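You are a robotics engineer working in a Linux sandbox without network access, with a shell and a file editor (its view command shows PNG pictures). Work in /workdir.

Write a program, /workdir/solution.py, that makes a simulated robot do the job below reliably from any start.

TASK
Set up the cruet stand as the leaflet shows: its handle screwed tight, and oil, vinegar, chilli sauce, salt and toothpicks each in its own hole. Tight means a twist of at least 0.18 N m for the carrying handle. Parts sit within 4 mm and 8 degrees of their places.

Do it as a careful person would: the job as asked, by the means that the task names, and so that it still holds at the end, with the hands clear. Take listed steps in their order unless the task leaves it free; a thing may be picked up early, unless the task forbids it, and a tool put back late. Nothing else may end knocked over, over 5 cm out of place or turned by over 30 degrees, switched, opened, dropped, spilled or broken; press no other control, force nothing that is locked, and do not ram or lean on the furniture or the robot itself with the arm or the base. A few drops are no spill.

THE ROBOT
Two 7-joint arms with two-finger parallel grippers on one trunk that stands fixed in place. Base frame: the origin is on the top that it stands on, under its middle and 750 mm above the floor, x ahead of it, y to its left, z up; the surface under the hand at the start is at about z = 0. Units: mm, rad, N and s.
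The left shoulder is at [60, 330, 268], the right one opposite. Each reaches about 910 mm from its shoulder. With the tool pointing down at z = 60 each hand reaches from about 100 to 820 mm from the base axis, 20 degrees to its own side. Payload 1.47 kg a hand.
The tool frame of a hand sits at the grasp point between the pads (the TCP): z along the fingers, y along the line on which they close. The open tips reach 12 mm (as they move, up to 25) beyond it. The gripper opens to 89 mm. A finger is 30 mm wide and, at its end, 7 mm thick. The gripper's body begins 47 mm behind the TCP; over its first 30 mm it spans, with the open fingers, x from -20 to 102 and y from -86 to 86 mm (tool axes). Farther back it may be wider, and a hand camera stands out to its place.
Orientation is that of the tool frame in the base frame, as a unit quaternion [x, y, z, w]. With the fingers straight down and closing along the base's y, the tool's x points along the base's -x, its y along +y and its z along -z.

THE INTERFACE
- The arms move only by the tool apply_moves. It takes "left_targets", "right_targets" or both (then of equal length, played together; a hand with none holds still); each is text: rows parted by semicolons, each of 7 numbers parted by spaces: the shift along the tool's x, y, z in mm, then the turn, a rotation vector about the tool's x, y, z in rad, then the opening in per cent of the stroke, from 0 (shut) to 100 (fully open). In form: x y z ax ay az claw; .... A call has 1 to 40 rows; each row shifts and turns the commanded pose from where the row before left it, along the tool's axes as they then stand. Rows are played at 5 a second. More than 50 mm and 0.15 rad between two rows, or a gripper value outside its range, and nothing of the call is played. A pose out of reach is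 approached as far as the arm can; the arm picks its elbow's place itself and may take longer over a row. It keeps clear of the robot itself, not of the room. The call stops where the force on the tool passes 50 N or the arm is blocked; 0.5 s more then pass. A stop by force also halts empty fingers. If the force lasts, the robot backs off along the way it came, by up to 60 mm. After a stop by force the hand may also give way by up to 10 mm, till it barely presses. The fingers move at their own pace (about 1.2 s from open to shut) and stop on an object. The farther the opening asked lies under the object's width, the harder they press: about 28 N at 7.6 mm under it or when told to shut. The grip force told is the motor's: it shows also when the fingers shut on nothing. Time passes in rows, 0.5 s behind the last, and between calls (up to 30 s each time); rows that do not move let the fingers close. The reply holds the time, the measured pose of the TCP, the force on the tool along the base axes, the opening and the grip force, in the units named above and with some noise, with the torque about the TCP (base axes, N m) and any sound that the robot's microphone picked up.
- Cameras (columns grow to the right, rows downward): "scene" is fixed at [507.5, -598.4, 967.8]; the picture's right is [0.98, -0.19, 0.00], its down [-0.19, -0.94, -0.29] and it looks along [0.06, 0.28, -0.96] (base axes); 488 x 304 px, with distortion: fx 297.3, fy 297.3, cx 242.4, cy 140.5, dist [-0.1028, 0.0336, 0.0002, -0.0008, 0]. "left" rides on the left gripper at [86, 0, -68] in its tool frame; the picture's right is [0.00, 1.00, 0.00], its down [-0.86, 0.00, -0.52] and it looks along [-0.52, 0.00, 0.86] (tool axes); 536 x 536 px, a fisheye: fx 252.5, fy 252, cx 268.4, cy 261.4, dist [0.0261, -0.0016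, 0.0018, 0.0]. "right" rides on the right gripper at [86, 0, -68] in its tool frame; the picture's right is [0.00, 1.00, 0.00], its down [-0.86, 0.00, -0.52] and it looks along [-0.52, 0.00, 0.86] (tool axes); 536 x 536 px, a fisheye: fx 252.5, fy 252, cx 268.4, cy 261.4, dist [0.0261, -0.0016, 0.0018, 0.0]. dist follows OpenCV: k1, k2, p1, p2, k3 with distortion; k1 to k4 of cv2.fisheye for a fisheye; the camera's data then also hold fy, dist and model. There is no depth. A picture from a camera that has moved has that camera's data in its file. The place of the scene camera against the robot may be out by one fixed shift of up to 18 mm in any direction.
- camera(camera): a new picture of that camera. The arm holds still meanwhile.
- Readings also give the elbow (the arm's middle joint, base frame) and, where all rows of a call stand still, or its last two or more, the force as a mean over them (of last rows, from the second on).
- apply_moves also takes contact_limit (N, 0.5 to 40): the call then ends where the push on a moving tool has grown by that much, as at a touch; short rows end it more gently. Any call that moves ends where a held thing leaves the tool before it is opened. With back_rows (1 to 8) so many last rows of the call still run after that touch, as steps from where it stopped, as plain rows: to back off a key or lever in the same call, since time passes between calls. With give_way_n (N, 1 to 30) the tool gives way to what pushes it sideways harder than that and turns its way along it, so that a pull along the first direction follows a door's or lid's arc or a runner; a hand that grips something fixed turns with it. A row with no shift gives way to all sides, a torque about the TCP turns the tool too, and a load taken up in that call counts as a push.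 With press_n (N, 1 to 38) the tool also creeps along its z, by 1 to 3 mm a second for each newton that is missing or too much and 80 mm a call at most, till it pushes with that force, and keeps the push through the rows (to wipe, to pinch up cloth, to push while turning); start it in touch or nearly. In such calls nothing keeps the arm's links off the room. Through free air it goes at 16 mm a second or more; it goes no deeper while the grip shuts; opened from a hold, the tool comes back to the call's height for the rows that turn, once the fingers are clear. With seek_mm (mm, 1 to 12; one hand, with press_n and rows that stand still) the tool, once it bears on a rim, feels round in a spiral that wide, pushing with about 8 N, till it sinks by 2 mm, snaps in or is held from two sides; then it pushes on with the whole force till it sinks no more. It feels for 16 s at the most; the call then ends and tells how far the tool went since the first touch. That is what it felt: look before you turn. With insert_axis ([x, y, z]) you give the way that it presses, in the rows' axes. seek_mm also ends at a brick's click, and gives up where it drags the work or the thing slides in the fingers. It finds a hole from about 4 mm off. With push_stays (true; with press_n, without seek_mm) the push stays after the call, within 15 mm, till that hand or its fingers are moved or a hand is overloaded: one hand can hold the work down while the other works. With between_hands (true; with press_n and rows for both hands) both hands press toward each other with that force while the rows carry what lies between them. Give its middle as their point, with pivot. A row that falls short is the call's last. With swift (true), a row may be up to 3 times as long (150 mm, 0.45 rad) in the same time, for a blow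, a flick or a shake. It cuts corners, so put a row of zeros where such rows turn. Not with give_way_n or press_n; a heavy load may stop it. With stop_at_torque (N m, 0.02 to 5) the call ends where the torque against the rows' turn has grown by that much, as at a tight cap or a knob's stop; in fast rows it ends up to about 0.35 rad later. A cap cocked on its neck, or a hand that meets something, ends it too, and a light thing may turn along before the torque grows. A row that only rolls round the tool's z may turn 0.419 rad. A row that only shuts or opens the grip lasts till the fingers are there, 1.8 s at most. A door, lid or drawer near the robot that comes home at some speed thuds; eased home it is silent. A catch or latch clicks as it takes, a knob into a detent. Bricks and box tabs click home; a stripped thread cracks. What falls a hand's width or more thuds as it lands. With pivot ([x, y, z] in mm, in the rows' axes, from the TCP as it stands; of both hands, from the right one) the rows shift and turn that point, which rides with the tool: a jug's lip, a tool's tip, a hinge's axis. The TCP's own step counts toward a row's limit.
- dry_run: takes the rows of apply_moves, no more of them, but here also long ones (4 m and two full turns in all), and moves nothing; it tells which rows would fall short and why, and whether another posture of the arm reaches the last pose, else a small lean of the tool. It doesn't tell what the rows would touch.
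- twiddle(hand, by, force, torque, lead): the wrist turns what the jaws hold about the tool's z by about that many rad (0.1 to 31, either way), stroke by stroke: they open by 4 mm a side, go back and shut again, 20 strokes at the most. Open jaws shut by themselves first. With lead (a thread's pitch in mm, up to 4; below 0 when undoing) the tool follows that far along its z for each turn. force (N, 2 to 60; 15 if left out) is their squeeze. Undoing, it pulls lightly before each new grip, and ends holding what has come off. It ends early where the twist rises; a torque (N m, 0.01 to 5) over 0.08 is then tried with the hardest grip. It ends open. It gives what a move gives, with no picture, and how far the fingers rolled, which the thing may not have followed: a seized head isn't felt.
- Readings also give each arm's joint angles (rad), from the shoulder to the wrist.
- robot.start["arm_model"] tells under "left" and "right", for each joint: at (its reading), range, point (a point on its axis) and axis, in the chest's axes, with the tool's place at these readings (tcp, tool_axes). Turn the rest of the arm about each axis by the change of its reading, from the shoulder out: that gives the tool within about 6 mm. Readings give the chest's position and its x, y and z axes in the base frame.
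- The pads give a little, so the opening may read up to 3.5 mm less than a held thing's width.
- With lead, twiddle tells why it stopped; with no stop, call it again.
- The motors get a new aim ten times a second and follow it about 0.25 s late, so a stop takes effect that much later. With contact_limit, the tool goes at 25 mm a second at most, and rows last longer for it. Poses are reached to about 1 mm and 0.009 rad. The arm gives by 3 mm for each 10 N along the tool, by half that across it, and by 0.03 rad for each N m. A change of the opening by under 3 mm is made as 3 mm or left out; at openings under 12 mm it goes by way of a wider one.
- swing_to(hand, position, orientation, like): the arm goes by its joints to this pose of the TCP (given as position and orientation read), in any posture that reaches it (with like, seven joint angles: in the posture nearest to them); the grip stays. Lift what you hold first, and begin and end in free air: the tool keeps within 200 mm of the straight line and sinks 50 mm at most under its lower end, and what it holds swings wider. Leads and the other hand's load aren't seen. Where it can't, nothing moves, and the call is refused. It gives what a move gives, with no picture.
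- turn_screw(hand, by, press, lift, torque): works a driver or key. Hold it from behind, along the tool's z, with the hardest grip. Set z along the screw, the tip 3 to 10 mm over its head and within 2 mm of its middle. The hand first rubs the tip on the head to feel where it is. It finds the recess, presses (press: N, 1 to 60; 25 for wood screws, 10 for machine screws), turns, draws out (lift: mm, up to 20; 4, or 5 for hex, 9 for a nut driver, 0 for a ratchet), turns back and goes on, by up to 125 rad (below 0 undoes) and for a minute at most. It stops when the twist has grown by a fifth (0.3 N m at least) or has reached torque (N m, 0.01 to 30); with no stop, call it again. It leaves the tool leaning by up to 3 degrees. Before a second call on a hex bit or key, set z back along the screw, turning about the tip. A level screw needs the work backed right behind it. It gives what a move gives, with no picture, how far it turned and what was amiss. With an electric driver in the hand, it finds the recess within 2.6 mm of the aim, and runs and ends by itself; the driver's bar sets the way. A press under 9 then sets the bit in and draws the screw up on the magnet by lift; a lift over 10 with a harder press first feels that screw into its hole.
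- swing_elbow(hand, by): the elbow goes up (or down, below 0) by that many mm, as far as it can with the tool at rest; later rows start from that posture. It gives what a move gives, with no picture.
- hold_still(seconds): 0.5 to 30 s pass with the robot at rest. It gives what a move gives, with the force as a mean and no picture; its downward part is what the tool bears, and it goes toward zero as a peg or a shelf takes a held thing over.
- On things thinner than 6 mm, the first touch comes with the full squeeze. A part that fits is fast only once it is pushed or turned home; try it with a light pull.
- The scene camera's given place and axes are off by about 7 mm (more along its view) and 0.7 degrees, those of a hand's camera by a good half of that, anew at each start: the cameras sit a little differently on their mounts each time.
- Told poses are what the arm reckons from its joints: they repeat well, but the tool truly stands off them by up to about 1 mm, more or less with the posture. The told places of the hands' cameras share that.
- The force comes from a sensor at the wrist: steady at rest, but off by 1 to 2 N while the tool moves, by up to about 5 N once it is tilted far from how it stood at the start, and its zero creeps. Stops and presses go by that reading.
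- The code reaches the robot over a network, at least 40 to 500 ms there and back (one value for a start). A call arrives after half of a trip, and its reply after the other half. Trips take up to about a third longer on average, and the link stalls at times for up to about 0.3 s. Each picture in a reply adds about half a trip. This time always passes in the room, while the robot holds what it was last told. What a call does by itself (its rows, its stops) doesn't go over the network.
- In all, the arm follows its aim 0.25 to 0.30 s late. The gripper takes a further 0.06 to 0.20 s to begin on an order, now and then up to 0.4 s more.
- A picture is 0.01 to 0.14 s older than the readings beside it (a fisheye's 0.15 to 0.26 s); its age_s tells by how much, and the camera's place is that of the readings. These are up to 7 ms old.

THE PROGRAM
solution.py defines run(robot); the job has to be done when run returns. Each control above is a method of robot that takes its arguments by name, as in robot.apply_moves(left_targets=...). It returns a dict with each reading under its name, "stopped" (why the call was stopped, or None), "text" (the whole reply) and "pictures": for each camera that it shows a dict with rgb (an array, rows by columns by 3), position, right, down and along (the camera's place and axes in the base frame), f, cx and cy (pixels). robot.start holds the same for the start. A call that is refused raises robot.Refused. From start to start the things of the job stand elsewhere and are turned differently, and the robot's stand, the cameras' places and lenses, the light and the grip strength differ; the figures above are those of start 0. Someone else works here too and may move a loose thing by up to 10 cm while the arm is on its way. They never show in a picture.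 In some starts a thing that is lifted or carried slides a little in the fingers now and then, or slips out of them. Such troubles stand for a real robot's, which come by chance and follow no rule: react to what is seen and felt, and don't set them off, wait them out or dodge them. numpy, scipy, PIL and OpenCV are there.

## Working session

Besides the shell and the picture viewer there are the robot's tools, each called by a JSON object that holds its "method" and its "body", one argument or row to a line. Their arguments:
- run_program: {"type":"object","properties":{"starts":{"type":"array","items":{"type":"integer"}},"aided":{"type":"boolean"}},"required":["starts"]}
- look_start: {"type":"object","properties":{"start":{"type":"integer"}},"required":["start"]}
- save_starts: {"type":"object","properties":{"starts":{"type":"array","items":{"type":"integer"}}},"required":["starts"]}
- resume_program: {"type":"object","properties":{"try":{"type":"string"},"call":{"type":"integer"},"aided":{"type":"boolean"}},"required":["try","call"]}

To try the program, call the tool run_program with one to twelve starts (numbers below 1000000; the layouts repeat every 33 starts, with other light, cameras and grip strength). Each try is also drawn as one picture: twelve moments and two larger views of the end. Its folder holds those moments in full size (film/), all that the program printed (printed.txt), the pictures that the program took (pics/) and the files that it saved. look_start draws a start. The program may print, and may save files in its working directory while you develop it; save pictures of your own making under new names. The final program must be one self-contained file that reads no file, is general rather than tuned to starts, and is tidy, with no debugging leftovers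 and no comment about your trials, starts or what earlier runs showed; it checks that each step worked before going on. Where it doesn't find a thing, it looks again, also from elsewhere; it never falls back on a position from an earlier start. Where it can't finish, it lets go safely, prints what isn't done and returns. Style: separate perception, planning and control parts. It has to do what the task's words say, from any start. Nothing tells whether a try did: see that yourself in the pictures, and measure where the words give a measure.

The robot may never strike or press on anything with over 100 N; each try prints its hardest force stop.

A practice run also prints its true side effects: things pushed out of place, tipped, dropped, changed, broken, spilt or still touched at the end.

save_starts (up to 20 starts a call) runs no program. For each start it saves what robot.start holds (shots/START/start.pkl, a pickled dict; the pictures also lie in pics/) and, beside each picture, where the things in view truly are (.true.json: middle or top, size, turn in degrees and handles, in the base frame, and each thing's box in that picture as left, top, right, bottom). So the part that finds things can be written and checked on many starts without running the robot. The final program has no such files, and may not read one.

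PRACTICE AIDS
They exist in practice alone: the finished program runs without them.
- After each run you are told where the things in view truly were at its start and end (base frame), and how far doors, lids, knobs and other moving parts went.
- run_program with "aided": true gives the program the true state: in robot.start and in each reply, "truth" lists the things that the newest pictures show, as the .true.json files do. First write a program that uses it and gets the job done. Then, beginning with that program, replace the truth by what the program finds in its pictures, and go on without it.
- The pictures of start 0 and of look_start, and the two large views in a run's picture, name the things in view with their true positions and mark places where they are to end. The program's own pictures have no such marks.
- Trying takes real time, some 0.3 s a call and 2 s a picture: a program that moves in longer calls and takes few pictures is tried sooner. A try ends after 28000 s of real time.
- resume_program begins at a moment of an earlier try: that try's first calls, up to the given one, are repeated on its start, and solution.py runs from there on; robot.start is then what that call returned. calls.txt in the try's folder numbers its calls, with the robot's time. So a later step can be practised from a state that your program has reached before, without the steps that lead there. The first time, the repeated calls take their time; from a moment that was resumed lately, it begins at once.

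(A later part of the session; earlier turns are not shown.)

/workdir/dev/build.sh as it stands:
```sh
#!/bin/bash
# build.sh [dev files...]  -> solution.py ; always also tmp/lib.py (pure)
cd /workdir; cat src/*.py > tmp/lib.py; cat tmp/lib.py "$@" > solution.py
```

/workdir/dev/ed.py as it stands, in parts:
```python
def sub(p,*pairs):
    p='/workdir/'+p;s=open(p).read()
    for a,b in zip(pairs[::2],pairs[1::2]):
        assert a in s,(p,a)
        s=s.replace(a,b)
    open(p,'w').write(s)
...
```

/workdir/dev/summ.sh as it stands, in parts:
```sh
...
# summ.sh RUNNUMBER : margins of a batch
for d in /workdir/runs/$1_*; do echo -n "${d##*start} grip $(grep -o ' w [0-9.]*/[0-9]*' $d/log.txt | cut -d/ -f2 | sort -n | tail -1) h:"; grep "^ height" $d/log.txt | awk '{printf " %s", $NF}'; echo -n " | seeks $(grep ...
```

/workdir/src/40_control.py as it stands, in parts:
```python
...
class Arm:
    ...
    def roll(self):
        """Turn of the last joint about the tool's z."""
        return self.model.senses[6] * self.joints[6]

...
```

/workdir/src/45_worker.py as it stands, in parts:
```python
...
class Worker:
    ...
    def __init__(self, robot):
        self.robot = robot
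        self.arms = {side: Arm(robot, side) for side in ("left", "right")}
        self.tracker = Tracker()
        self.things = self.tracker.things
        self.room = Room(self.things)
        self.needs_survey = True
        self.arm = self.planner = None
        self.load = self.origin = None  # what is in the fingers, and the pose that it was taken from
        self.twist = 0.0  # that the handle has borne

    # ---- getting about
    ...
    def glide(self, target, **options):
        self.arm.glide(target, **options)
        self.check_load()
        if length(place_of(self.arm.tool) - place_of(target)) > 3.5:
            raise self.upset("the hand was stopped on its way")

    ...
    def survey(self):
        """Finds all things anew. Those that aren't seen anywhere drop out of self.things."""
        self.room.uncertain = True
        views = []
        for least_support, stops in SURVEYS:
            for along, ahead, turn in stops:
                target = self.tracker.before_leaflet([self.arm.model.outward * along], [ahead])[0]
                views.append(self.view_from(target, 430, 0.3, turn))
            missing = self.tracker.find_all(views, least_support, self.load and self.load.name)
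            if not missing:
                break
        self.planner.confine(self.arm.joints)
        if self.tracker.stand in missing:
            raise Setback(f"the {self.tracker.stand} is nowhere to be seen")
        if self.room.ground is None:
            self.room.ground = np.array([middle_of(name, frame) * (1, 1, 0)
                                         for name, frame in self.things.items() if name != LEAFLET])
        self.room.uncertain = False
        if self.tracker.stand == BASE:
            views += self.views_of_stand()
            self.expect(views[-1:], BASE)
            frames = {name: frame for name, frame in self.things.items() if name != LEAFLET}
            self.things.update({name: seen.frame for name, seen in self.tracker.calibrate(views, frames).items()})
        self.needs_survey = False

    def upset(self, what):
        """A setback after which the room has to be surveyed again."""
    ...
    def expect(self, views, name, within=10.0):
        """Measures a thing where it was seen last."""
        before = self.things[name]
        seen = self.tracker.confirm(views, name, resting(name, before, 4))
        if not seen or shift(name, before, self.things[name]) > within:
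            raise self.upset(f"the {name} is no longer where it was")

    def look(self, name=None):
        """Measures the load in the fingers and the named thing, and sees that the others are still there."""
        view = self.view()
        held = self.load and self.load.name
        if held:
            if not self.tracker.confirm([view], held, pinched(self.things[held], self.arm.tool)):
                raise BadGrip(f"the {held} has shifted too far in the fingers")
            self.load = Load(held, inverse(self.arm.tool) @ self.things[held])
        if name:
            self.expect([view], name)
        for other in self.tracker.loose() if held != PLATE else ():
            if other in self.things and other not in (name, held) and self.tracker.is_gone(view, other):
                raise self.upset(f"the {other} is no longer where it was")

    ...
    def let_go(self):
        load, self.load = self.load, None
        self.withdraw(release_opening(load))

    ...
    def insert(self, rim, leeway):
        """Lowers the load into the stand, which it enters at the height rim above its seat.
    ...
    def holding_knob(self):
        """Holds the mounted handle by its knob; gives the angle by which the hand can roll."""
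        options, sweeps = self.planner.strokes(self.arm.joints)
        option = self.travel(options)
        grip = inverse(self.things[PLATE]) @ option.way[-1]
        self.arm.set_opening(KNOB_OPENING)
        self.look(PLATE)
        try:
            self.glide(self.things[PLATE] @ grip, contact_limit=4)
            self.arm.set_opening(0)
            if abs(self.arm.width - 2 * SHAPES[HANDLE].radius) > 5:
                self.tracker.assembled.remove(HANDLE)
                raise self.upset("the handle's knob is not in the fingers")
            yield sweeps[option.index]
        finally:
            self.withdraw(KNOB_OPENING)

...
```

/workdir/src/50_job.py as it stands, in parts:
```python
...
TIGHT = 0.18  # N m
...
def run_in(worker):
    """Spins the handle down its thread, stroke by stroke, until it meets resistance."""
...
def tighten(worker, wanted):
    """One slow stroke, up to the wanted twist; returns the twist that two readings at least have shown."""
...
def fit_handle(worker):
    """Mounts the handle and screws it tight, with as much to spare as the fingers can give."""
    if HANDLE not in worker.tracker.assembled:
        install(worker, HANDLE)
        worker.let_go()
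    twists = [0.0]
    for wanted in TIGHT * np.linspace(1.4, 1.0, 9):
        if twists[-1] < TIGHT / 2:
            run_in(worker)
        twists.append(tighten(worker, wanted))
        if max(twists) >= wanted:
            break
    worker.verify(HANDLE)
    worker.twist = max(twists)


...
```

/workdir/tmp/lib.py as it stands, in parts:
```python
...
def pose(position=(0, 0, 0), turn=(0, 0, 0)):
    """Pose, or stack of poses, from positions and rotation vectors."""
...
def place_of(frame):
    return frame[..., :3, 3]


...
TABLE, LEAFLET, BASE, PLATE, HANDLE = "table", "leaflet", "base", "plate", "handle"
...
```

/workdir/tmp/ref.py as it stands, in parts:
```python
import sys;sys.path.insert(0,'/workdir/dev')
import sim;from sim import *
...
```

```bash
cd /workdir && for s in 166 169; do echo "-- $s"; grep -E "fit[0-9]+ plate.*truetilt|press_n|^[A-Z]|strokes|JUMP" runs/031_start$s/log.txt | awk '/strokes/{f=1} /oil/{if(f)exit} f' | sed -e "s/{'press_n': 6//" -e 's/STOP stopped.*/STOP/' -e 's/ lean.*moved//' -e 's/sup.*err/err/' | grep -v strokes| cut -c1-120 | head -75; done
```

```text
-- 166
 fit109 plate: [511.4 388.2  41.5] yaw -36.9 [ 0.6 -1.1 -0.1] err [ 0.4  0.2 -0.5] truetilt 0
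  #178 316s apply } p [511.3, 387.7, 168.4] w 27.6/22 F [-7.0, -0.1, 10.8] Tz 0.01  
  #179 321s apply , 'stop_at_torque': 0.15} p [512.2, 389.1, 167.3] w 27.6/22 F [0.0, 2.5, 5.2] Tz 0.03  
 fit115 plate: [512.  387.6  41.4] yaw -37.1 [ 0.6 -0.6 -0.1] err [ 0.  -0.4 -0.6] truetilt 0
  #189 340s apply } p [513.0, 387.1, 167.5] w 27.6/22 F [-7.2, -1.5, 9.4] Tz -0.01  
  #190 345s apply , 'stop_at_torque': 0.15} p [515.1, 388.8, 166.3] w 27.6/22 F [4.1, 0.7, 5.4] Tz 0.03  
 fit121 plate: [514.6 387.2  41.4] yaw -38.1 [ 2.6 -0.4 -0. ] err [ 0.6  0.2 -0.6] truetilt 0
  #200 365s apply } p [514.6, 387.1, 167.9] w 27.6/22 F [-5.1, -0.4, 8.3] Tz -0.02  
  #201 369s apply , 'stop_at_torque': 0.15} p [515.2, 388.2, 166.8] w 27.6/21 F [-0.9, 1.8, 5.0] Tz 0.03  
 fit127 plate: [515.2 387.3  41.3] yaw -38.2 [ 0.6  0.  -0. ] err [ 0.2  0.3 -0.7] truetilt 0
  #211 389s apply } p [515.1, 387.1, 169.1] w 27.6/22 F [-5.6, -0.9, 7.4] Tz 0.01  
  #212 393s apply , 'stop_at_torque': 0.15} p [516.8, 388.6, 167.7] w 27.6/22 F [1.4, 2.3, 4.3] Tz 0.02  
 fit133 plate: [517.1 387.6  41.3] yaw -38.8 [ 1.9  0.3 -0. ] err [ 0.1 -0.4 -0.7] truetilt 0
  #222 413s apply } p [517.1, 387.3, 167.3] w 27.6/22 F [-6.6, -0.2, 9.5] Tz 0.01  
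  #223 417s apply , 'stop_at_torque': 0.15} p [519.2, 387.5, 166.1] w 27.6/22 F [1.6, 0.5, 3.8] Tz 0.02  
 fit139 plate: [518.9 386.   41.2] yaw -39.6 [ 1.8 -1.6 -0.1] err [-0.1  0.  -0.8] truetilt 0
  #233 437s apply } p [519.2, 385.9, 167.6] w 27.9/22 F [-5.7, -0.7, 7.5] Tz 0.0  
  #234 440s apply , 'stop_at_torque': 0.15} p [520.1, 387.4, 166.5] w 27.6/22 F [0.2, -2.2, -0.2] Tz -0.04 STOP
 fit145 plate: [521.1 385.8  41.3] yaw -40.4 [ 2.2 -0.3  0.1] err [ 0.1 -0.2 -0.7] truetilt 0
  #244 458s apply } p [522.1, 386.0, 167.6] w 27.9/22 F [-2.3, -1.5, 6.2] Tz 0.02  
  #245 459s apply } p [522.2, 385.9, 167.3] w 27.6/22 F [-3.0, -1.0, 6.4] Tz 0.13  
  #246 460s apply } p [522.0, 385.9, 167.1] w 27.6/22 F [-2.7, -2.1, 6.3] Tz 0.17  
  #247 461s apply } p [522.3, 386.1, 167.1] w 27.6/22 F [-1.1, -1.3, 3.9] Tz 0.22  
  #248 462s apply } p [522.2, 386.3, 166.9] w 27.6/22 F [-2.0, -0.2, 5.9] Tz 0.28  
  #249 463s apply } p [522.1, 386.4, 166.3] w 27.9/22 F [-2.1, -1.6, 5.5] Tz 0.21  
  #250 464s apply } p [522.1, 386.2, 165.8] w 27.6/22 F [-5.5, -1.3, 7.5] Tz 0.11  
  #251 465s apply } p [522.2, 386.7, 165.5] w 27.6/22 F [-1.9, -0.6, 6.0] Tz 0.25  
  #252 466s apply } p [522.0, 386.4, 165.1] w 27.9/22 F [-1.9, -0.1, 5.9] Tz 0.19  
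  #253 467s apply } p [521.9, 386.4, 164.8] w 27.6/22 F [-0.5, -0.2, 3.5] Tz 0.17  
  #254 468s apply } p [522.2, 386.4, 164.4] w 27.6/23 F [-2.2, 0.2, 6.2] Tz 0.23  
  #255 470s apply } p [522.1, 386.5, 164.0] w 27.6/22 F [-1.5, 0.6, 4.3] Tz 0.23  
  #256 470s apply } p [522.0, 386.9, 163.8] w 27.6/22 F [-2.5, 0.4, 6.0] Tz 0.2  
 fit151 plate: [523.  386.7  41.2] yaw -41.1 [ 2.   0.9 -0.1] err [ 0.1 -0.3 -0.8] truetilt 0
  #265 486s apply } p [523.1, 386.1, 167.7] w 27.6/22 F [-4.5, -0.5, 7.8] Tz 0.03  
  #266 487s apply } p [523.4, 386.5, 167.3] w 27.6/22 F [-2.3, -1.5, 4.6] Tz 0.22  
  #267 488s apply } p [523.7, 386.8, 166.7] w 27.9/22 F [-2.5, -1.2, 4.5] Tz 0.23  
  #268 489s apply } p [523.8, 386.1, 166.6] w 27.6/22 F [-3.8, -1.0, 5.0] Tz 0.2  
  #269 490s apply } p [523.7, 386.2, 166.3] w 27.6/22 F [-3.1, -1.2, 4.7] Tz 0.24  
  #270 491s apply } p [523.4, 386.9, 165.9] w 27.6/22 F [-3.0, 0.0, 5.4] Tz 0.24  
  #271 492s apply } p [523.2, 386.5, 165.5] w 27.9/23 F [-3.6, -0.9, 5.5] Tz 0.21  
  #272 494s apply } p [523.3, 386.9, 165.2] w 27.6/22 F [-2.7, -0.9, 5.2] Tz 0.21  
  #273 495s apply } p [523.5, 387.1, 164.9] w 27.6/22 F [-2.3, 0.6, 4.7] Tz 0.21  
  #274 496s apply } p [523.5, 387.2, 164.6] w 27.9/22 F [-3.5, 0.7, 5.0] Tz 0.23  
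  #275 497s apply } p [523.2, 387.4, 164.2] w 27.6/22 F [-3.2, 0.6, 5.6] Tz 0.2  
  #276 498s apply } p [523.3, 387.4, 163.9] w 27.6/22 F [-3.4, 0.6, 5.1] Tz 0.22  
  #277 499s apply } p [524.0, 387.4, 163.6] w 27.6/22 F [-2.0, 0.8, 4.6] Tz 0.25  
 fit157 plate: [526.  386.4  41.4] yaw -43.0 [ 2.9 -0.3  0.1] err [-2.  -3.6 -0.6] truetilt 0
 fit158 plate: [528.1 389.9  40.7] yaw -47.0 [ 0.1 -0.4  0.3] err [ 0.1 -0.  -1.3] truetilt 0
Setback: the plate is no longer where it was.
 fit159 plate: [528.5 390.1  41.1] yaw -47.1 [0.4 0.1 0.4] err [ 0.5  0.1 -0.9] truetilt 0
 fit165 plate: [527.9 390.   41.1] yaw -47.0 [-0.6 -0.1 -0. ] err [-0.1  0.  -0.9] truetilt 0
  #309 552s apply } p [528.2, 390.0, 167.7] w 27.6/22 F [-6.4, -1.2, 9.4] Tz 0.04  
  #310 553s apply , 'stop_at_torque': 0.15} p [528.6, 389.3, 166.9] w 27.6/22 F [-0.7, -3.0, -0.3] Tz -0.05 STOP
 fit171 plate: [528.7 389.4  41.1] yaw -47.7 [ 0.8 -0.6 -0.1] err [-0.2 -0.6 -0.9] truetilt 0
  #319 567s apply } p [528.9, 390.5, 167.8] w 27.6/22 F [-6.5, -0.8, 9.4] Tz 0.02  
  #320 568s apply } p [529.7, 390.6, 167.4] w 27.6/22 F [-1.5, -0.2, 3.3] Tz 0.22  
  #321 569s apply } p [530.2, 390.7, 166.9] w 27.9/22 F [-1.1, -0.9, 2.9] Tz 0.24  
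  #322 570s apply } p [530.1, 390.2, 166.4] w 27.9/22 F [-2.2, -1.2, 5.6] Tz 0.2  
  #323 571s apply } p [530.0, 390.1, 166.2] w 27.6/22 F [-2.6, -0.7, 5.6] Tz 0.23  
  #324 572s apply } p [530.0, 390.3, 165.9] w 27.6/22 F [-0.6, -0.3, 3.5] Tz 0.27  
  #325 573s apply } p [529.9, 390.3, 165.5] w 27.9/22 F [-2.7, 0.1, 6.0] Tz 0.15  
  #326 574s apply } p [529.8, 390.3, 165.1] w 27.6/22 F [-0.3, -0.9, 3.8] Tz 0.13  
  #327 575s apply } p [529.7, 389.8, 164.7] w 27.6/22 F [-2.1, -0.7, 5.8] Tz 0.27  
 fit177 plate: [530.3 390.2  41.3] yaw -49.2 [1.5 0.8 0.2] err [ 0.3  0.2 -0.7] truetilt 0
 fit195 plate: [530.5 389.8  41. ] yaw -49.3 [ 0.2 -0.3 -0.2] err [ 0.5 -0.1 -1. ] truetilt 0
 fit201 plate: [530.4 389.7  41.1] yaw -49.3 [-0.1 -0.1  0. ] err [ 0.4 -0.2 -0.9] truetilt 0
 fit206 plate: [530.3 389.9  40.9] yaw -49.2 [-0.1  0.2 -0.2] err [ 0.3 -0.  -1.1] truetilt 0
Setback: the vinegar is not in the fingers.
 fit215 plate: [530.8 390.2  41.3] yaw -49.3 [0.5 0.3 0.4] err [ 0.8  0.3 -0.7] truetilt 0
 fit228 plate: [530.  390.   41.1] yaw -48.9 [-0.7 -0.2 -0.2] err [ 0.1  0.1 -0.9] truetilt 0
 fit231 plate: [530.1 390.1  41. ] yaw -49.2 [ 0.1  0.  -0.1] err [ 0.2  0.1 -1. ] truetilt 0
 fit233 plate: [530.3 390.   40.9] yaw -49.2 [ 0.1 -0.  -0.1] err [ 0.3  0.1 -1.1] truetilt 0
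 fit245 plate: [530.7 390.4  41.3] yaw -49.2 [0.5 0.3 0.3] err [ 0.7  0.4 -0.7] truetilt 0
 fit249 plate: [530.5 390.4  41.5] yaw -49.2 [-0.2  0.1  0.2] err [ 0.5  0.5 -0.5] truetilt 0
 fit252 plate: [530.7 390.3  41.5] yaw -49.1 [ 0.1 -0.1 -0. ] err [ 0.7  0.4 -0.5] truetilt 0
-- 169
 fit125 plate: [ 428.7 -304.6   41.6] yaw 43.7 [ 0.3 -0.1  0.1] err [-0.3 -1.7 -0.4] truetilt 0
  #181 382s apply } p [428.8, -304.3, 169.6] w 27.5/28 F [-1.5, 2.8, 6.7] Tz 0.0  
  #182 386s apply , 'stop_at_torque': 0.15} p [429.2, -304.5, 168.8] w 27.5/28 F [2.0, 2.2, 4.0] Tz 0.03  
 fit129 plate: [ 429.  -306.1   41.6] yaw 43.0 [ 0.3 -1.5  0. ] err [ 0.  -1.1 -0.4] truetilt 0
  #192 409s apply } p [429.2, -306.0, 168.8] w 27.5/28 F [-2.8, 0.3, 7.2] Tz 0.0  
  #193 413s apply , 'stop_at_torque': 0.15} p [430.8, -306.4, 167.8] w 27.5/27 F [1.3, 1.6, 5.7] Tz 0.03  
 fit133 plate: [ 430.2 -308.1   41.6] yaw 41.7 [ 1.2 -2.   0. ] err [ 0.2 -1.1 -0.4] truetilt 0
  #203 436s apply } p [430.3, -307.7, 168.4] w 27.5/27 F [-3.0, 0.0, 7.4] Tz 0.04  
  #204 441s apply , 'stop_at_torque': 0.15} p [430.5, -307.7, 167.6] w 27.5/29 F [1.4, 1.7, 3.8] Tz 0.04  
 fit137 plate: [ 430.7 -308.8   41.6] yaw 41.3 [ 0.5 -0.7 -0.1] err [-0.3 -0.8 -0.4] truetilt 0
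  #214 464s apply } p [430.7, -308.7, 168.5] w 28.0/28 F [-2.3, 0.1, 7.3] Tz 0.02  
  #215 468s apply , 'stop_at_torque': 0.15} p [431.6, -309.1, 167.7] w 28.0/28 F [-0.2, -0.2, 6.6] Tz 0.04  
 fit141 plate: [ 431.3 -310.5   41.6] yaw 40.5 [ 0.6 -1.7 -0. ] err [ 0.3 -1.5 -0.4] truetilt 0
  #225 491s apply } p [431.3, -310.8, 168.5] w 27.5/28 F [-2.7, 0.0, 7.3] Tz -0.01  
  #226 495s apply , 'stop_at_torque': 0.15} p [432.5, -310.5, 167.6] w 27.5/28 F [1.1, 1.9, 5.7] Tz 0.04  
 fit145 plate: [ 432.2 -312.2   41.5] yaw 39.5 [ 0.9 -1.7 -0. ] err [ 0.2 -1.2 -0.5] truetilt 0
  #236 518s apply } p [431.7, -311.9, 168.6] w 27.5/28 F [-4.1, -0.3, 9.2] Tz 0.04  
  #237 521s apply , 'stop_at_torque': 0.15} p [431.2, -311.9, 167.5] w 27.5/28 F [-0.6, -0.8, 0.4] Tz 0.07 STOP
 fit149 plate: [ 432.3 -312.2   41.5] yaw 40.0 [ 0.1  0.  -0. ] err [ 1.3 -0.2 -0.5] truetilt 0
 fit150 plate: [ 431.6 -312.9   41.4] yaw 49.4 [-0.   0.1  0. ] err [ 0.5 -0.9 -0.6] truetilt 0
Setback: the plate is no longer where it was.
 fit151 plate: [ 431.4 -312.7   41.8] yaw 49.3 [-0.1  0.2  0.4] err [ 0.4 -0.7 -0.2] truetilt 0
 fit157 plate: [ 431.4 -312.9   41.7] yaw 49.4 [-0.1 -0.2 -0. ] err [ 0.3 -0.8 -0.3] truetilt 0
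  #271 586s apply } p [431.5, -313.0, 168.5] w 28.0/28 F [-3.2, -0.4, 7.3] Tz 0.03  
  #272 587s apply , 'stop_at_torque': 0.15} p [431.2, -313.7, 167.6] w 27.5/28 F [1.2, -1.3, 0.3] Tz -0.04 STOP
 fit161 plate: [ 431.  -313.6   41.8] yaw 55.5 [-0.3 -0.7  0. ] err [ 1.  -1.6 -0.2] truetilt 0
 fit162 plate: [ 430.5 -313.4   40.9] yaw 56.6 [-0.1 -0.1  0.3] err [ 0.5 -1.4 -1.1] truetilt 0
Setback: the plate is no longer where it was.
 fit163 plate: [ 430.1 -313.    41.6] yaw 56.6 [-0.5  0.4  0.7] err [-0.  -1.  -0.4] truetilt 0
 fit169 plate: [ 430.3 -313.2   41.5] yaw 56.6 [ 0.2 -0.2 -0. ] err [ 0.2 -1.2 -0.5] truetilt 0
  #304 645s apply } p [429.9, -312.9, 169.0] w 27.5/28 F [-4.4, -0.5, 8.7] Tz -0.01  
  #305 646s apply , 'stop_at_torque': 0.15} p [429.8, -313.1, 168.8] w 27.5/28 F [-0.8, -0.7, 0.5] Tz -0.13 STOP
 fit173 plate: [ 429.5 -312.7   41.5] yaw 57.2 [-0.8  0.5 -0.1] err [ 0.4 -1.7 -0.5] truetilt 0
  #314 663s apply } p [428.5, -312.5, 169.1] w 27.5/27 F [-1.3, 1.8, 6.7] Tz -0.05  
  #315 664s apply } p [428.5, -313.1, 168.9] w 28.0/28 F [0.7, -1.5, 4.4] Tz 0.29  
  #316 665s apply } p [428.3, -312.8, 168.6] w 28.0/28 F [-1.1, -0.1, 5.1] Tz 0.22  
 fit177 plate: [ 428.6 -313.1   41.3] yaw 57.1 [-0.9 -0.4 -0.2] err [ 0.5 -1.1 -0.7] truetilt 0
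```

```bash
cd /workdir && cat > tmp/e.py <<'E'
import sys;sys.path.insert(0,'/workdir/dev')
from ed import *
sub('src/45_worker.py',
'''        self.twist = 0.0  # that the handle has borne
''','''        self.home = None  # where the last survey found the stand
        self.twist = 0.0  # that the handle has borne
''',
'''        self.needs_survey = False

    def upset''','''        self.home = place_of(self.things[BASE])
        self.needs_survey = False

    def upset''',
'''    def look(self, name=None):''','''    def look(self, name=None, within=10.0):''',
'''            self.expect([view], name)''','''            self.expect([view], name, within)''',
'''        """Holds the mounted handle by its knob; gives the angle by which the hand can roll."""
''','''        """Holds the mounted handle by its knob; gives the angle by which the hand can roll.

        The light stand follows the fingers, so they aim a little toward its home, lest it creep away.
        """
''',
'''        self.look(PLATE)
        try:
            self.glide(self.things[PLATE] @ grip, contact_limit=4)
''','''        self.look(PLATE, within=30)  # the last stroke may have turned it along
        homeward = np.clip((self.home - place_of(self.things[BASE])) / 2, -2, 2) * (1, 1, 0)
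        try:
            self.glide(pose(homeward) @ self.things[PLATE] @ grip, contact_limit=4)
''')
sub('src/50_job.py',
'''        worker.let_go()
    twists = [0.0]
    for wanted in TIGHT * np.linspace(1.4, 1.0, 9):
        if twists[-1] < TIGHT / 2:
            run_in(worker)
        twists.append(tighten(worker, wanted))
        if max(twists) >= wanted:
            break
''','''        worker.let_go()
        run_in(worker)
    twists = []
    for wanted in TIGHT * np.linspace(1.4, 1.0, 9):
        twists.append(tighten(worker, wanted))
        if max(twists) >= wanted:
            break
        if twists[-1] < TIGHT / 2:
            run_in(worker)
''')
E
python tmp/e.py; dev/build.sh; awk 'length>120{print FILENAME": "FNR": "length}' src/*.py; grep -n -B12 -A25 "^Setback: the handle had to be" runs/031_start165/log.txt | cut -c1-175 | head -20; grep -n -B12 -A2 "height plate" runs/031_start165/log.txt | cut -c1-200;  grep -E -B6 -A8 "contact_limit': (6|8|10)\}.*STOP|swing.*STOP" runs/031_start169/log.txt | cut -c1-200
```

```text
96-  #71 163s swing  p [452.5, -507.9, 165.2] w 10.1/21 F [0.6, 0.0, -0.8] Tz 0.01 dq 0.14 q [ 1.7  0.  -2.1  2.2  0.1  1.   1.9]  
97-  #72 165s swing  p [338.9, -481.8, 180.1] w 10.1/21 F [0.7, 0.3, -1.0] Tz 0.02 dq 0.08 q [ 1.6  0.4 -2.2  2.4  0.5  1.3  1.2]  
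98- fit33 handle: [ 354.9 -448.8  159.4] yaw -123.2 lean 89.4 moved [-0.3 -0.4  0.8] sup 0.61/62 err [-0.3 -1.8  0.9] truetilt 90
99-  #76 172s apply {'contact_limit': 6} p [338.9, -482.2, 49.1] w 10.1/21 F [0.4, 0.0, -1.1] Tz 0.01  
100- fit35 handle: [ 354.9 -448.5   29.4] yaw -123.0 lean 90.9 moved [ 0.1  0.6 -0.4] sup 0.65/62 err [-0.  -0.6  1.6] truetilt 91
101-  #79 175s apply {'contact_limit': 6} p [339.0, -481.8, 49.1] w 10.1/21 F [0.4, 0.2, -1.0] Tz 0.01  
102- == lower
103-  #80 177s apply {'contact_limit': 4} p [339.3, -482.4, 35.4] w 10.1/21 F [0.3, 0.0, 0.4] Tz 0.02 STOP stopped in row 8 (right hand): touch; the commanded pose now lies on
104- height handle 1.1
105- == let_go
106-  #81 178s apply  p [339.3, -482.4, 35.4] w 40.1/0 F [0.3, 0.0, -0.1] Tz 0.01  
107-  #82 185s apply {'contact_limit': 8} p [340.1, -482.7, 180.0] w 40.1/0 F [0.4, 0.0, -0.4] Tz 0.02  
108:Setback: the handle had to be laid in the open first.
109- == take_hold handle
110- transfers 0.2s [(4.2, 45, 57), (13.1, 45, 57)]
111- route 0.0s 1
112-  #83 188s swing  p [315.7, -504.6, 171.0] w 40.1/0 F [0.4, 0.3, -0.4] Tz 0.01 dq 0.04 q [ 1.1  0.4 -2.1  2.4  0.7  1.5 -0.8]  
113-  #84 191s swing  p [300.7, -532.4, 179.8] w 40.1/0 F [0.3, 0.5, -0.6] Tz -0.02 dq 0.02 q [ 0.8  0.3 -2.   2.4  0.8  1.6 -2.6]  
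114-  #86 193s apply  p [300.6, -532.5, 179.6] w 56.8/0 F [0.3, 0.6, -0.8] Tz -0.02  
115- fit37 handle: [ 353.3 -448.4   13.8] yaw -121.9 lean 90.0 moved [-0.7 -0.3  0. ] sup 0.66/113 err [ 0.2 -1.1 -0.2] truetilt 90
59- fit14 plate: [ 286.6 -526.6  145.8] yaw 126.3 lean 0.1 moved [-0.   0.1  0.1] sup 0.90/277 err [-0.3 -0.6 -0.2] truetilt 0
60- == insert
61- == carry
62- route 0.0s 1
63-  #42 90s swing  p [476.8, -362.4, 180.3] w 22.0/21 F [0.3, 0.0, -1.0] Tz -0.01 dq 0.02 q [ 1.6  0.7 -1.8  2.3  0.7  1.2  1.8]  
64- fit15 plate: [ 476.9 -362.8  143.2] yaw 105.1 lean 0.3 moved [ 0.1 -0.5 -2.1] sup 0.91/277 err [-0.1 -0.8  0.2] truetilt 0
65-  #46 94s apply {'contact_limit': 6} p [476.7, -363.0, 119.6] w 22.0/21 F [0.3, 0.0, -0.8] Tz 0.0  
66- fit16 plate: [ 476.8 -363.1   82.2] yaw 104.6 lean 0.3 moved [ 0.   0.3 -0.2] sup 0.92/278 err [-0.3 -1.1  0.2] truetilt 0
67-  #49 97s apply {'contact_limit': 6} p [476.8, -362.9, 119.9] w 22.0/20 F [0.3, -0.1, -1.1] Tz -0.01  
68- == lower
69-  #50 99s apply {'contact_limit': 4} p [476.8, -363.2, 99.1] w 22.0/21 F [0.6, 0.2, 0.3] Tz 0.0 STOP stopped in row 10 (right hand): touch; the commanded pose now lies on  
70-  #51 100s apply {'contact_limit': 4} p [476.7, -363.0, 98.5] w 22.0/20 F [0.3, 0.1, -1.0] Tz 0.0 STOP stopped in row 3 (right hand): touch; the commanded pose now lies on t 
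71: height plate 19.0
72-  #52 119s apply {'press_n': 8, 'seek_mm': 3, 'insert_axis': [0.0018942822480543977, 0.0006420956722549754, 0.9999979997019555]} p [477.4, -364.9, 75.2] w 22.0/21 F [3.2, 3.0, 4.3] Tz -0.07  
73- == let_go
  #39 91s apply  p [294.1, -480.3, 35.0] w 22.1/28 F [0.0, -0.4, 0.1] Tz 0.02  
  #40 94s apply  p [293.0, -480.5, 180.5] w 22.1/28 F [-0.3, 0.2, -1.1] Tz 0.0  
 fit16 plate: [ 293.2 -481.2  145.9] yaw 115.3 lean 0.3 moved [0.  0.1 0.3] sup 0.86/220 err [ 0.1 -1.3 -0.1] truetilt 0
 == insert
 == carry
 route 0.0s 1
  #43 99s swing  p [423.8, -317.8, 180.1] w 0.0/23 F [-0.6, 0.6, 0.1] Tz 0.01 dq 0.13 q [ 1.4 -0.7 -1.1  2.4 -0.7  1.2 -0.5] STOP stopped (right hand): the held thing left the tool; the commanded pose
Setback: the plate is not in the fingers.
 == survey
 route 0.0s 1
  #44 102s swing  p [206.6, -418.3, 332.3] w 0.0/23 F [0.1, -0.2, 0.1] Tz 0.0 dq 0.00 q [ 0.5 -1.2 -0.5  2.4 -0.4  2.  -2. ]  
 route 0.0s 1
  #47 106s swing  p [333.6, -363.7, 349.9] w 0.0/23 F [-0.3, -0.1, -0.2] Tz -0.01 dq 0.02 q [ 0.7 -0.8 -0.6  2.2 -0.2  1.7 -1.8]  
  #48 107s swing  p [466.9, -300.1, 332.0] w 0.0/23 F [-0.3, 0.3, -0.5] Tz 0.0 dq 0.04 q [ 0.9 -0.3 -0.8  2.  -0.1  1.4 -1.7]  
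 route 0.0s 1
```

```bash
cd /workdir && OMP_NUM_THREADS=1 timeout 500 python dev/sim.py 0 1 2 3 4 29 && dev/build.sh dev/trace.py
```

```text
0 19s pla 7/0/54; han 15/15/45; han 4/0/57; knob 6/4.5/0.3s; knob 6/4.5/0.4s; oil 4/0/52; vin 5/0/52; too 7/12/58; sal 8/0/64; chi 7/12/52
1 22s pla 8/0/54; han 13/20/39; han 4/0/57; knob 6/4.5/0.5s; knob 7/4.5/0.5s; oil 5/0/52; vin 3/0/52; too 7/12/58; sal 9/0/64; chi 8/12/52
2 20s pla 7/0/54; han 8/32/39; han 3/0/57; knob 6/4.5/1.0s; knob 6/4.5/1.0s; oil 3/0/52; vin 5/0/52; too 8/12/58; sal 9/0/64; chi 9/12/52
3 63s pla 15/0/54; noroute; han 11/45/45; han 6/0/57; knob 13/4.5/0.7s; knob 14/4.5/0.7s; oil 4/0/52; vin 5/0/52; too 17/0/58; sal 10/0/64; chi 16/12/52
4 19s pla 8/0/54; han 10/32/39; han 3/0/57; knob 6/4.5/1.0s; knob 7/4.5/1.1s; oil 4/0/52; vin 3/0/52; too 8/12/58; sal 9/12/64; chi 8/12/52
29 63s pla 8/0/54; han 6/32/57; han 3/0/57; knob 6/4.5/0.6s; knob 7/4.5/0.6s; oil 3/0/52; vin 3/0/52; too 8/12/58; sal 20/36/64; noroute; noroute; noroute; noroute; noroute; chi 9/12/52
```

{"method": "run_program", "body": {
  "starts": [170,171,172,173,174,175,176,177,178,193,199,202],
  "aided": true
}}

```text
start 170: the program ran to its end; ended at 662 s after 415 calls; force stops 0; side effects: none; picture: runs/033_start170/film.png
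truly, at the start (base frame, mm): cruet base middle [484.0, -249.0, 37.0], turned -61.0 degrees; cruet plate middle [267.0, -414.0, 10.0], turned -129.0 degrees; olive oil cruet middle [755.0, -282.0, 63.0], turned -174.0 degrees; vinegar cruet middle [672.0, -232.0, 63.0], turned 174.0 degrees; chilli sauce cruet middle [633.0, -356.0, 48.0], turned 122.0 degrees; salt shaker middle [436.0, -429.0, 35.0], turned -118.0 degrees; toothpick holder middle [637.0, -153.0, 38.0], turned 157.0 degrees; carrying handle middle [586.0, -421.0, 14.0], turned -31.0 degrees; leaflet middle [256.0, -76.0, 133.0], turned 61.0 degrees
truly, at the end (base frame, mm): cruet base middle [485.0, -246.0, 37.0], turned -62.0 degrees; cruet plate middle [486.0, -246.0, 52.0], turned -62.0 degrees; olive oil cruet middle [483.0, -190.0, 77.0], turned 107.0 degrees; vinegar cruet middle [532.0, -282.0, 77.0], turned -84.0 degrees; chilli sauce cruet middle [454.0, -263.0, 62.0], turned 62.0 degrees; salt shaker middle [430.0, -212.0, 49.0], turned -149.0 degrees; toothpick holder middle [484.0, -309.0, 52.0], turned 155.0 degrees; carrying handle middle [485.0, -246.0, 117.0], turned -82.0 degrees; leaflet middle [256.0, -76.0, 133.0], turned 61.0 degrees
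Setback: the plate is not in the fingers.
All parts are in their places. The handle is tight, at 0.26 N m.

start 171: the program ran to its end; ended at 731 s after 429 calls; force stops 0; side effects: none; picture: runs/033_start171/film.png
truly, at the start (base frame, mm): cruet base middle [369.0, 315.0, 37.0], turned -66.0 degrees; cruet plate middle [636.0, 212.0, 10.0], turned 142.0 degrees; olive oil cruet middle [265.0, 494.0, 63.0], turned -130.0 degrees; vinegar cruet middle [284.0, 189.0, 63.0], turned -166.0 degrees; chilli sauce cruet middle [216.0, 280.0, 48.0], turned -5.0 degrees; salt shaker middle [367.0, 501.0, 35.0], turned 51.0 degrees; toothpick holder middle [457.0, 431.0, 38.0], turned -39.0 degrees; carrying handle middle [521.0, 349.0, 14.0], turned 130.0 degrees; leaflet middle [215.0, 37.0, 133.0], turned 137.0 degrees
truly, at the end (base frame, mm): cruet base middle [372.0, 315.0, 37.0], turned -62.0 degrees; cruet plate middle [373.0, 314.0, 52.0], turned 118.0 degrees; olive oil cruet middle [377.0, 258.0, 77.0], turned 91.0 degrees; vinegar cruet middle [327.0, 348.0, 77.0], turned -92.0 degrees; chilli sauce cruet middle [404.0, 332.0, 62.0], turned 85.0 degrees; salt shaker middle [428.0, 280.0, 49.0], turned 1.0 degrees; toothpick holder middle [375.0, 379.0, 52.0], turned -27.0 degrees; carrying handle middle [372.0, 315.0, 117.0], turned 87.0 degrees; leaflet middle [215.0, 37.0, 133.0], turned 137.0 degrees
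Setback: the chilli sauce is not in the fingers.
Setback: the chilli sauce has shifted too far in the fingers.
All parts are in their places. The handle is tight, at 0.29 N m.

start 172: the program ran to its end; ended at 864 s after 421 calls; force stops 0; side effects: none; picture: runs/033_start172/film.png
truly, at the start (base frame, mm): cruet base middle [450.0, -296.0, 37.0], turned 69.0 degrees; cruet plate middle [401.0, -591.0, 10.0], turned -128.0 degrees; olive oil cruet middle [564.0, -110.0, 63.0], turned -36.0 degrees; vinegar cruet middle [725.0, -313.0, 63.0], turned -162.0 degrees; chilli sauce cruet middle [673.0, -176.0, 48.0], turned 87.0 degrees; salt shaker middle [602.0, -369.0, 35.0], turned 162.0 degrees; toothpick holder middle [585.0, -440.0, 38.0], turned 138.0 degrees; carrying handle middle [616.0, -233.0, 14.0], turned 131.0 degrees; leaflet middle [289.0, -87.0, 133.0], turned 41.0 degrees
truly, at the end (base frame, mm): cruet base middle [449.0, -297.0, 37.0], turned 71.0 degrees; cruet plate middle [449.0, -298.0, 52.0], turned -109.0 degrees; olive oil cruet middle [488.0, -258.0, 77.0], turned -41.0 degrees; vinegar cruet middle [455.0, -354.0, 77.0], turned -163.0 degrees; chilli sauce cruet middle [416.0, -286.0, 62.0], turned 19.0 degrees; salt shaker middle [437.0, -235.0, 49.0], turned 98.0 degrees; toothpick holder middle [401.0, -341.0, 52.0], turned -179.0 degrees; carrying handle middle [449.0, -297.0, 117.0], turned -86.0 degrees; leaflet middle [289.0, -87.0, 133.0], turned 41.0 degrees
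Setback: the toothpicks is not in the fingers.
All parts are in their places. The handle is tight, at 0.27 N m.

start 173: the program ran to its end; ended at 838 s after 436 calls; force stops 0; side effects: none; picture: runs/033_start173/film.png
truly, at the start (base frame, mm): cruet base middle [434.0, -267.0, 37.0], turned 68.0 degrees; cruet plate middle [271.0, -498.0, 10.0], turned 138.0 degrees; olive oil cruet middle [721.0, -331.0, 63.0], turned -158.0 degrees; vinegar cruet middle [575.0, -442.0, 63.0], turned 109.0 degrees; chilli sauce cruet middle [613.0, -66.0, 48.0], turned 42.0 degrees; salt shaker middle [664.0, -168.0, 35.0], turned -150.0 degrees; toothpick holder middle [353.0, -412.0, 38.0], turned -115.0 degrees; carrying handle middle [669.0, -309.0, 14.0], turned 21.0 degrees; leaflet middle [253.0, -71.0, 133.0], turned 51.0 degrees
truly, at the end (base frame, mm): cruet base middle [433.0, -269.0, 37.0], turned 69.0 degrees; cruet plate middle [434.0, -268.0, 52.0], turned -111.0 degrees; olive oil cruet middle [474.0, -229.0, 77.0], turned -163.0 degrees; vinegar cruet middle [438.0, -327.0, 77.0], turned -167.0 degrees; chilli sauce cruet middle [400.0, -255.0, 62.0], turned -42.0 degrees; salt shaker middle [424.0, -205.0, 49.0], turned 176.0 degrees; toothpick holder middle [384.0, -310.0, 52.0], turned 162.0 degrees; carrying handle middle [433.0, -269.0, 117.0], turned -75.0 degrees; leaflet middle [253.0, -71.0, 133.0], turned 51.0 degrees
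Setback: the plate is no longer where it was.
Setback: the handle had to be laid in the open first.
All parts are in their places. The handle is tight, at 0.27 N m.

start 174: the program ran to its end; ended at 780 s after 387 calls; force stops 0; side effects: none; picture: runs/033_start174/film.png
truly, at the start (base frame, mm): cruet base middle [372.0, 353.0, 37.0], turned 49.0 degrees; cruet plate middle [624.0, 223.0, 10.0], turned -40.0 degrees; olive oil cruet middle [379.0, 568.0, 63.0], turned 11.0 degrees; vinegar cruet middle [228.0, 380.0, 63.0], turned -176.0 degrees; chilli sauce cruet middle [275.0, 457.0, 48.0], turned -165.0 degrees; salt shaker middle [540.0, 523.0, 35.0], turned -4.0 degrees; toothpick holder middle [690.0, 337.0, 38.0], turned -165.0 degrees; carrying handle middle [533.0, 354.0, 14.0], turned 61.0 degrees; leaflet middle [325.0, 33.0, 133.0], turned 132.0 degrees
truly, at the end (base frame, mm): cruet base middle [372.0, 351.0, 37.0], turned 52.0 degrees; cruet plate middle [373.0, 351.0, 52.0], turned -128.0 degrees; olive oil cruet middle [423.0, 376.0, 77.0], turned -16.0 degrees; vinegar cruet middle [359.0, 295.0, 77.0], turned 56.0 degrees; chilli sauce cruet middle [345.0, 374.0, 62.0], turned -38.0 degrees; salt shaker middle [382.0, 415.0, 49.0], turned -104.0 degrees; toothpick holder middle [314.0, 327.0, 52.0], turned -139.0 degrees; carrying handle middle [372.0, 351.0, 117.0], turned 50.0 degrees; leaflet middle [325.0, 33.0, 133.0], turned 132.0 degrees
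Setback: the plate is no longer where it was.
All parts are in their places. The handle is tight, at 0.28 N m.

start 175: the program ran to its end; ended at 574 s after 349 calls; force stops 0; side effects: none; picture: runs/033_start175/film.png
truly, at the start (base frame, mm): cruet base middle [467.0, 325.0, 37.0], turned 135.0 degrees; cruet plate middle [692.0, 263.0, 10.0], turned -144.0 degrees; olive oil cruet middle [292.0, 569.0, 63.0], turned 177.0 degrees; vinegar cruet middle [597.0, 415.0, 63.0], turned -99.0 degrees; chilli sauce cruet middle [347.0, 454.0, 48.0], turned -165.0 degrees; salt shaker middle [399.0, 634.0, 35.0], turned 171.0 degrees; toothpick holder middle [394.0, 497.0, 38.0], turned -94.0 degrees; carrying handle middle [575.0, 116.0, 14.0], turned -106.0 degrees; leaflet middle [257.0, 85.0, 133.0], turned 118.0 degrees
truly, at the end (base frame, mm): cruet base middle [468.0, 326.0, 37.0], turned 137.0 degrees; cruet plate middle [469.0, 326.0, 52.0], turned 137.0 degrees; olive oil cruet middle [491.0, 273.0, 77.0], turned 105.0 degrees; vinegar cruet middle [415.0, 343.0, 77.0], turned -8.0 degrees; chilli sauce cruet middle [492.0, 352.0, 62.0], turned -163.0 degrees; salt shaker middle [531.0, 311.0, 49.0], turned -114.0 degrees; toothpick holder middle [450.0, 387.0, 52.0], turned -76.0 degrees; carrying handle middle [468.0, 326.0, 117.0], turned -58.0 degrees; leaflet middle [257.0, 85.0, 133.0], turned 118.0 degrees
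All parts are in their places. The handle is tight, at 0.26 N m.

start 176: the simulator could not run this start; take another

start 177: the program ran to its end; ended at 759 s after 384 calls; force stops 0; side effects: none; picture: runs/033_start177/film.png
truly, at the start (base frame, mm): cruet base middle [486.0, 362.0, 37.0], turned 73.0 degrees; cruet plate middle [675.0, 246.0, 10.0], turned -148.0 degrees; olive oil cruet middle [341.0, 496.0, 63.0], turned 43.0 degrees; vinegar cruet middle [342.0, 662.0, 63.0], turned -76.0 degrees; chilli sauce cruet middle [222.0, 521.0, 48.0], turned 165.0 degrees; salt shaker middle [284.0, 407.0, 35.0], turned 6.0 degrees; toothpick holder middle [461.0, 532.0, 38.0], turned -94.0 degrees; carrying handle middle [450.0, 653.0, 14.0], turned -144.0 degrees; leaflet middle [349.0, 113.0, 133.0], turned 136.0 degrees
truly, at the end (base frame, mm): cruet base middle [490.0, 363.0, 37.0], turned 74.0 degrees; cruet plate middle [491.0, 364.0, 52.0], turned -106.0 degrees; olive oil cruet middle [528.0, 408.0, 77.0], turned 116.0 degrees; vinegar cruet middle [500.0, 306.0, 77.0], turned -19.0 degrees; chilli sauce cruet middle [457.0, 372.0, 62.0], turned -57.0 degrees; salt shaker middle [476.0, 425.0, 49.0], turned 127.0 degrees; toothpick holder middle [444.0, 318.0, 52.0], turned -173.0 degrees; carrying handle middle [490.0, 363.0, 117.0], turned 65.0 degrees; leaflet middle [349.0, 113.0, 133.0], turned 136.0 degrees
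Setback: the toothpicks is no longer where it was.
All parts are in their places. The handle is tight, at 0.30 N m.

start 178: the program ran to its end; ended at 884 s after 407 calls; force stops 0; side effects: none; picture: runs/033_start178/film.png
truly, at the start (base frame, mm): cruet base middle [392.0, -316.0, 37.0], turned 130.0 degrees; cruet plate middle [357.0, -533.0, 10.0], turned -30.0 degrees; olive oil cruet middle [678.0, -181.0, 63.0], turned -141.0 degrees; vinegar cruet middle [440.0, -148.0, 63.0], turned 73.0 degrees; chilli sauce cruet middle [644.0, -236.0, 48.0], turned 47.0 degrees; salt shaker middle [552.0, -144.0, 35.0], turned -9.0 degrees; toothpick holder middle [519.0, -427.0, 38.0], turned -162.0 degrees; carrying handle middle [568.0, -289.0, 14.0], turned 25.0 degrees; leaflet middle [311.0, -38.0, 133.0], turned 43.0 degrees
truly, at the end (base frame, mm): cruet base middle [392.0, -316.0, 37.0], turned 129.0 degrees; cruet plate middle [393.0, -316.0, 52.0], turned -50.0 degrees; olive oil cruet middle [378.0, -262.0, 77.0], turned -101.0 degrees; vinegar cruet middle [443.0, -341.0, 77.0], turned 7.0 degrees; chilli sauce cruet middle [365.0, -339.0, 62.0], turned -4.0 degrees; salt shaker middle [333.0, -292.0, 49.0], turned -90.0 degrees; toothpick holder middle [405.0, -379.0, 52.0], turned -48.0 degrees; carrying handle middle [392.0, -316.0, 117.0], turned -157.0 degrees; leaflet middle [311.0, -38.0, 133.0], turned 43.0 degrees
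Setback: the handle is not in the fingers.
All parts are in their places. The handle is tight, at 0.28 N m.

start 193: the program ran to its end; ended at 657 s after 340 calls; force stops 0; side effects: none; picture: runs/033_start193/film.png
truly, at the start (base frame, mm): cruet base middle [399.0, 288.0, 37.0], turned 111.0 degrees; cruet plate middle [684.0, 221.0, 10.0], turned -179.0 degrees; olive oil cruet middle [466.0, 443.0, 63.0], turned 72.0 degrees; vinegar cruet middle [302.0, 424.0, 63.0], turned -97.0 degrees; chilli sauce cruet middle [351.0, 476.0, 48.0], turned -38.0 degrees; salt shaker middle [462.0, 582.0, 35.0], turned 98.0 degrees; toothpick holder middle [544.0, 367.0, 38.0], turned -148.0 degrees; carrying handle middle [543.0, 497.0, 14.0], turned -26.0 degrees; leaflet middle [308.0, 39.0, 133.0], turned 130.0 degrees
truly, at the end (base frame, mm): cruet base middle [401.0, 287.0, 37.0], turned 117.0 degrees; cruet plate middle [401.0, 287.0, 52.0], turned 117.0 degrees; olive oil cruet middle [404.0, 230.0, 77.0], turned -65.0 degrees; vinegar cruet middle [356.0, 323.0, 77.0], turned -11.0 degrees; chilli sauce cruet middle [432.0, 303.0, 62.0], turned -25.0 degrees; salt shaker middle [455.0, 252.0, 49.0], turned 20.0 degrees; toothpick holder middle [404.0, 352.0, 52.0], turned 164.0 degrees; carrying handle middle [401.0, 287.0, 117.0], turned -79.0 degrees; leaflet middle [308.0, 39.0, 133.0], turned 130.0 degrees
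All parts are in their places. The handle is tight, at 0.29 N m.

start 199: the program ran to its end; ended at 801 s after 481 calls; force stops 0; side effects: none; picture: runs/033_start199/film.png
truly, at the start (base frame, mm): cruet base middle [510.0, 390.0, 37.0], turned -37.0 degrees; cruet plate middle [680.0, 254.0, 10.0], turned -133.0 degrees; olive oil cruet middle [304.0, 374.0, 63.0], turned -42.0 degrees; vinegar cruet middle [462.0, 262.0, 63.0], turned 38.0 degrees; chilli sauce cruet middle [430.0, 522.0, 48.0], turned -154.0 degrees; salt shaker middle [355.0, 501.0, 35.0], turned -110.0 degrees; toothpick holder middle [433.0, 623.0, 38.0], turned 96.0 degrees; carrying handle middle [380.0, 302.0, 14.0], turned -155.0 degrees; leaflet middle [271.0, 88.0, 133.0], turned 130.0 degrees
truly, at the end (base frame, mm): cruet base middle [511.0, 390.0, 37.0], turned -36.0 degrees; cruet plate middle [511.0, 390.0, 52.0], turned -37.0 degrees; olive oil cruet middle [483.0, 440.0, 77.0], turned -143.0 degrees; vinegar cruet middle [566.0, 378.0, 77.0], turned 106.0 degrees; chilli sauce cruet middle [490.0, 361.0, 62.0], turned -55.0 degrees; salt shaker middle [447.0, 398.0, 49.0], turned -122.0 degrees; toothpick holder middle [537.0, 331.0, 52.0], turned -60.0 degrees; carrying handle middle [511.0, 390.0, 117.0], turned 116.0 degrees; leaflet middle [271.0, 88.0, 133.0], turned 130.0 degrees
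Setback: the handle had to be laid in the open first.
Setback: the salt is not in the fingers.
Setback: the salt is not in the fingers.
All parts are in their places. The handle is tight, at 0.24 N m.

start 202: the program ran to its end; ended at 788 s after 462 calls; force stops 0; side effects: none; picture: runs/033_start202/film.png
truly, at the start (base frame, mm): cruet base middle [429.0, -304.0, 37.0], turned 44.0 degrees; cruet plate middle [294.0, -480.0, 10.0], turned 115.0 degrees; olive oil cruet middle [600.0, -186.0, 63.0], turned 15.0 degrees; vinegar cruet middle [407.0, -156.0, 63.0], turned -152.0 degrees; chilli sauce cruet middle [712.0, -283.0, 48.0], turned -150.0 degrees; salt shaker middle [456.0, -53.0, 35.0], turned -148.0 degrees; toothpick holder middle [728.0, -179.0, 38.0], turned 71.0 degrees; carrying handle middle [627.0, -338.0, 14.0], turned 84.0 degrees; leaflet middle [229.0, -41.0, 133.0], turned 39.0 degrees
truly, at the end (base frame, mm): cruet base middle [427.0, -303.0, 37.0], turned 45.0 degrees; cruet plate middle [427.0, -303.0, 52.0], turned 45.0 degrees; olive oil cruet middle [372.0, -324.0, 77.0], turned -16.0 degrees; vinegar cruet middle [446.0, -251.0, 77.0], turned -108.0 degrees; chilli sauce cruet middle [451.0, -329.0, 62.0], turned -98.0 degrees; salt shaker middle [410.0, -366.0, 49.0], turned -164.0 degrees; toothpick holder middle [489.0, -287.0, 52.0], turned -95.0 degrees; carrying handle middle [427.0, -303.0, 117.0], turned -58.0 degrees; leaflet middle [229.0, -41.0, 133.0], turned 39.0 degrees
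Setback: the handle is not in the fingers.
Setback: the chilli sauce is not in the fingers.
All parts are in their places. The handle is tight, at 0.24 N m.
```

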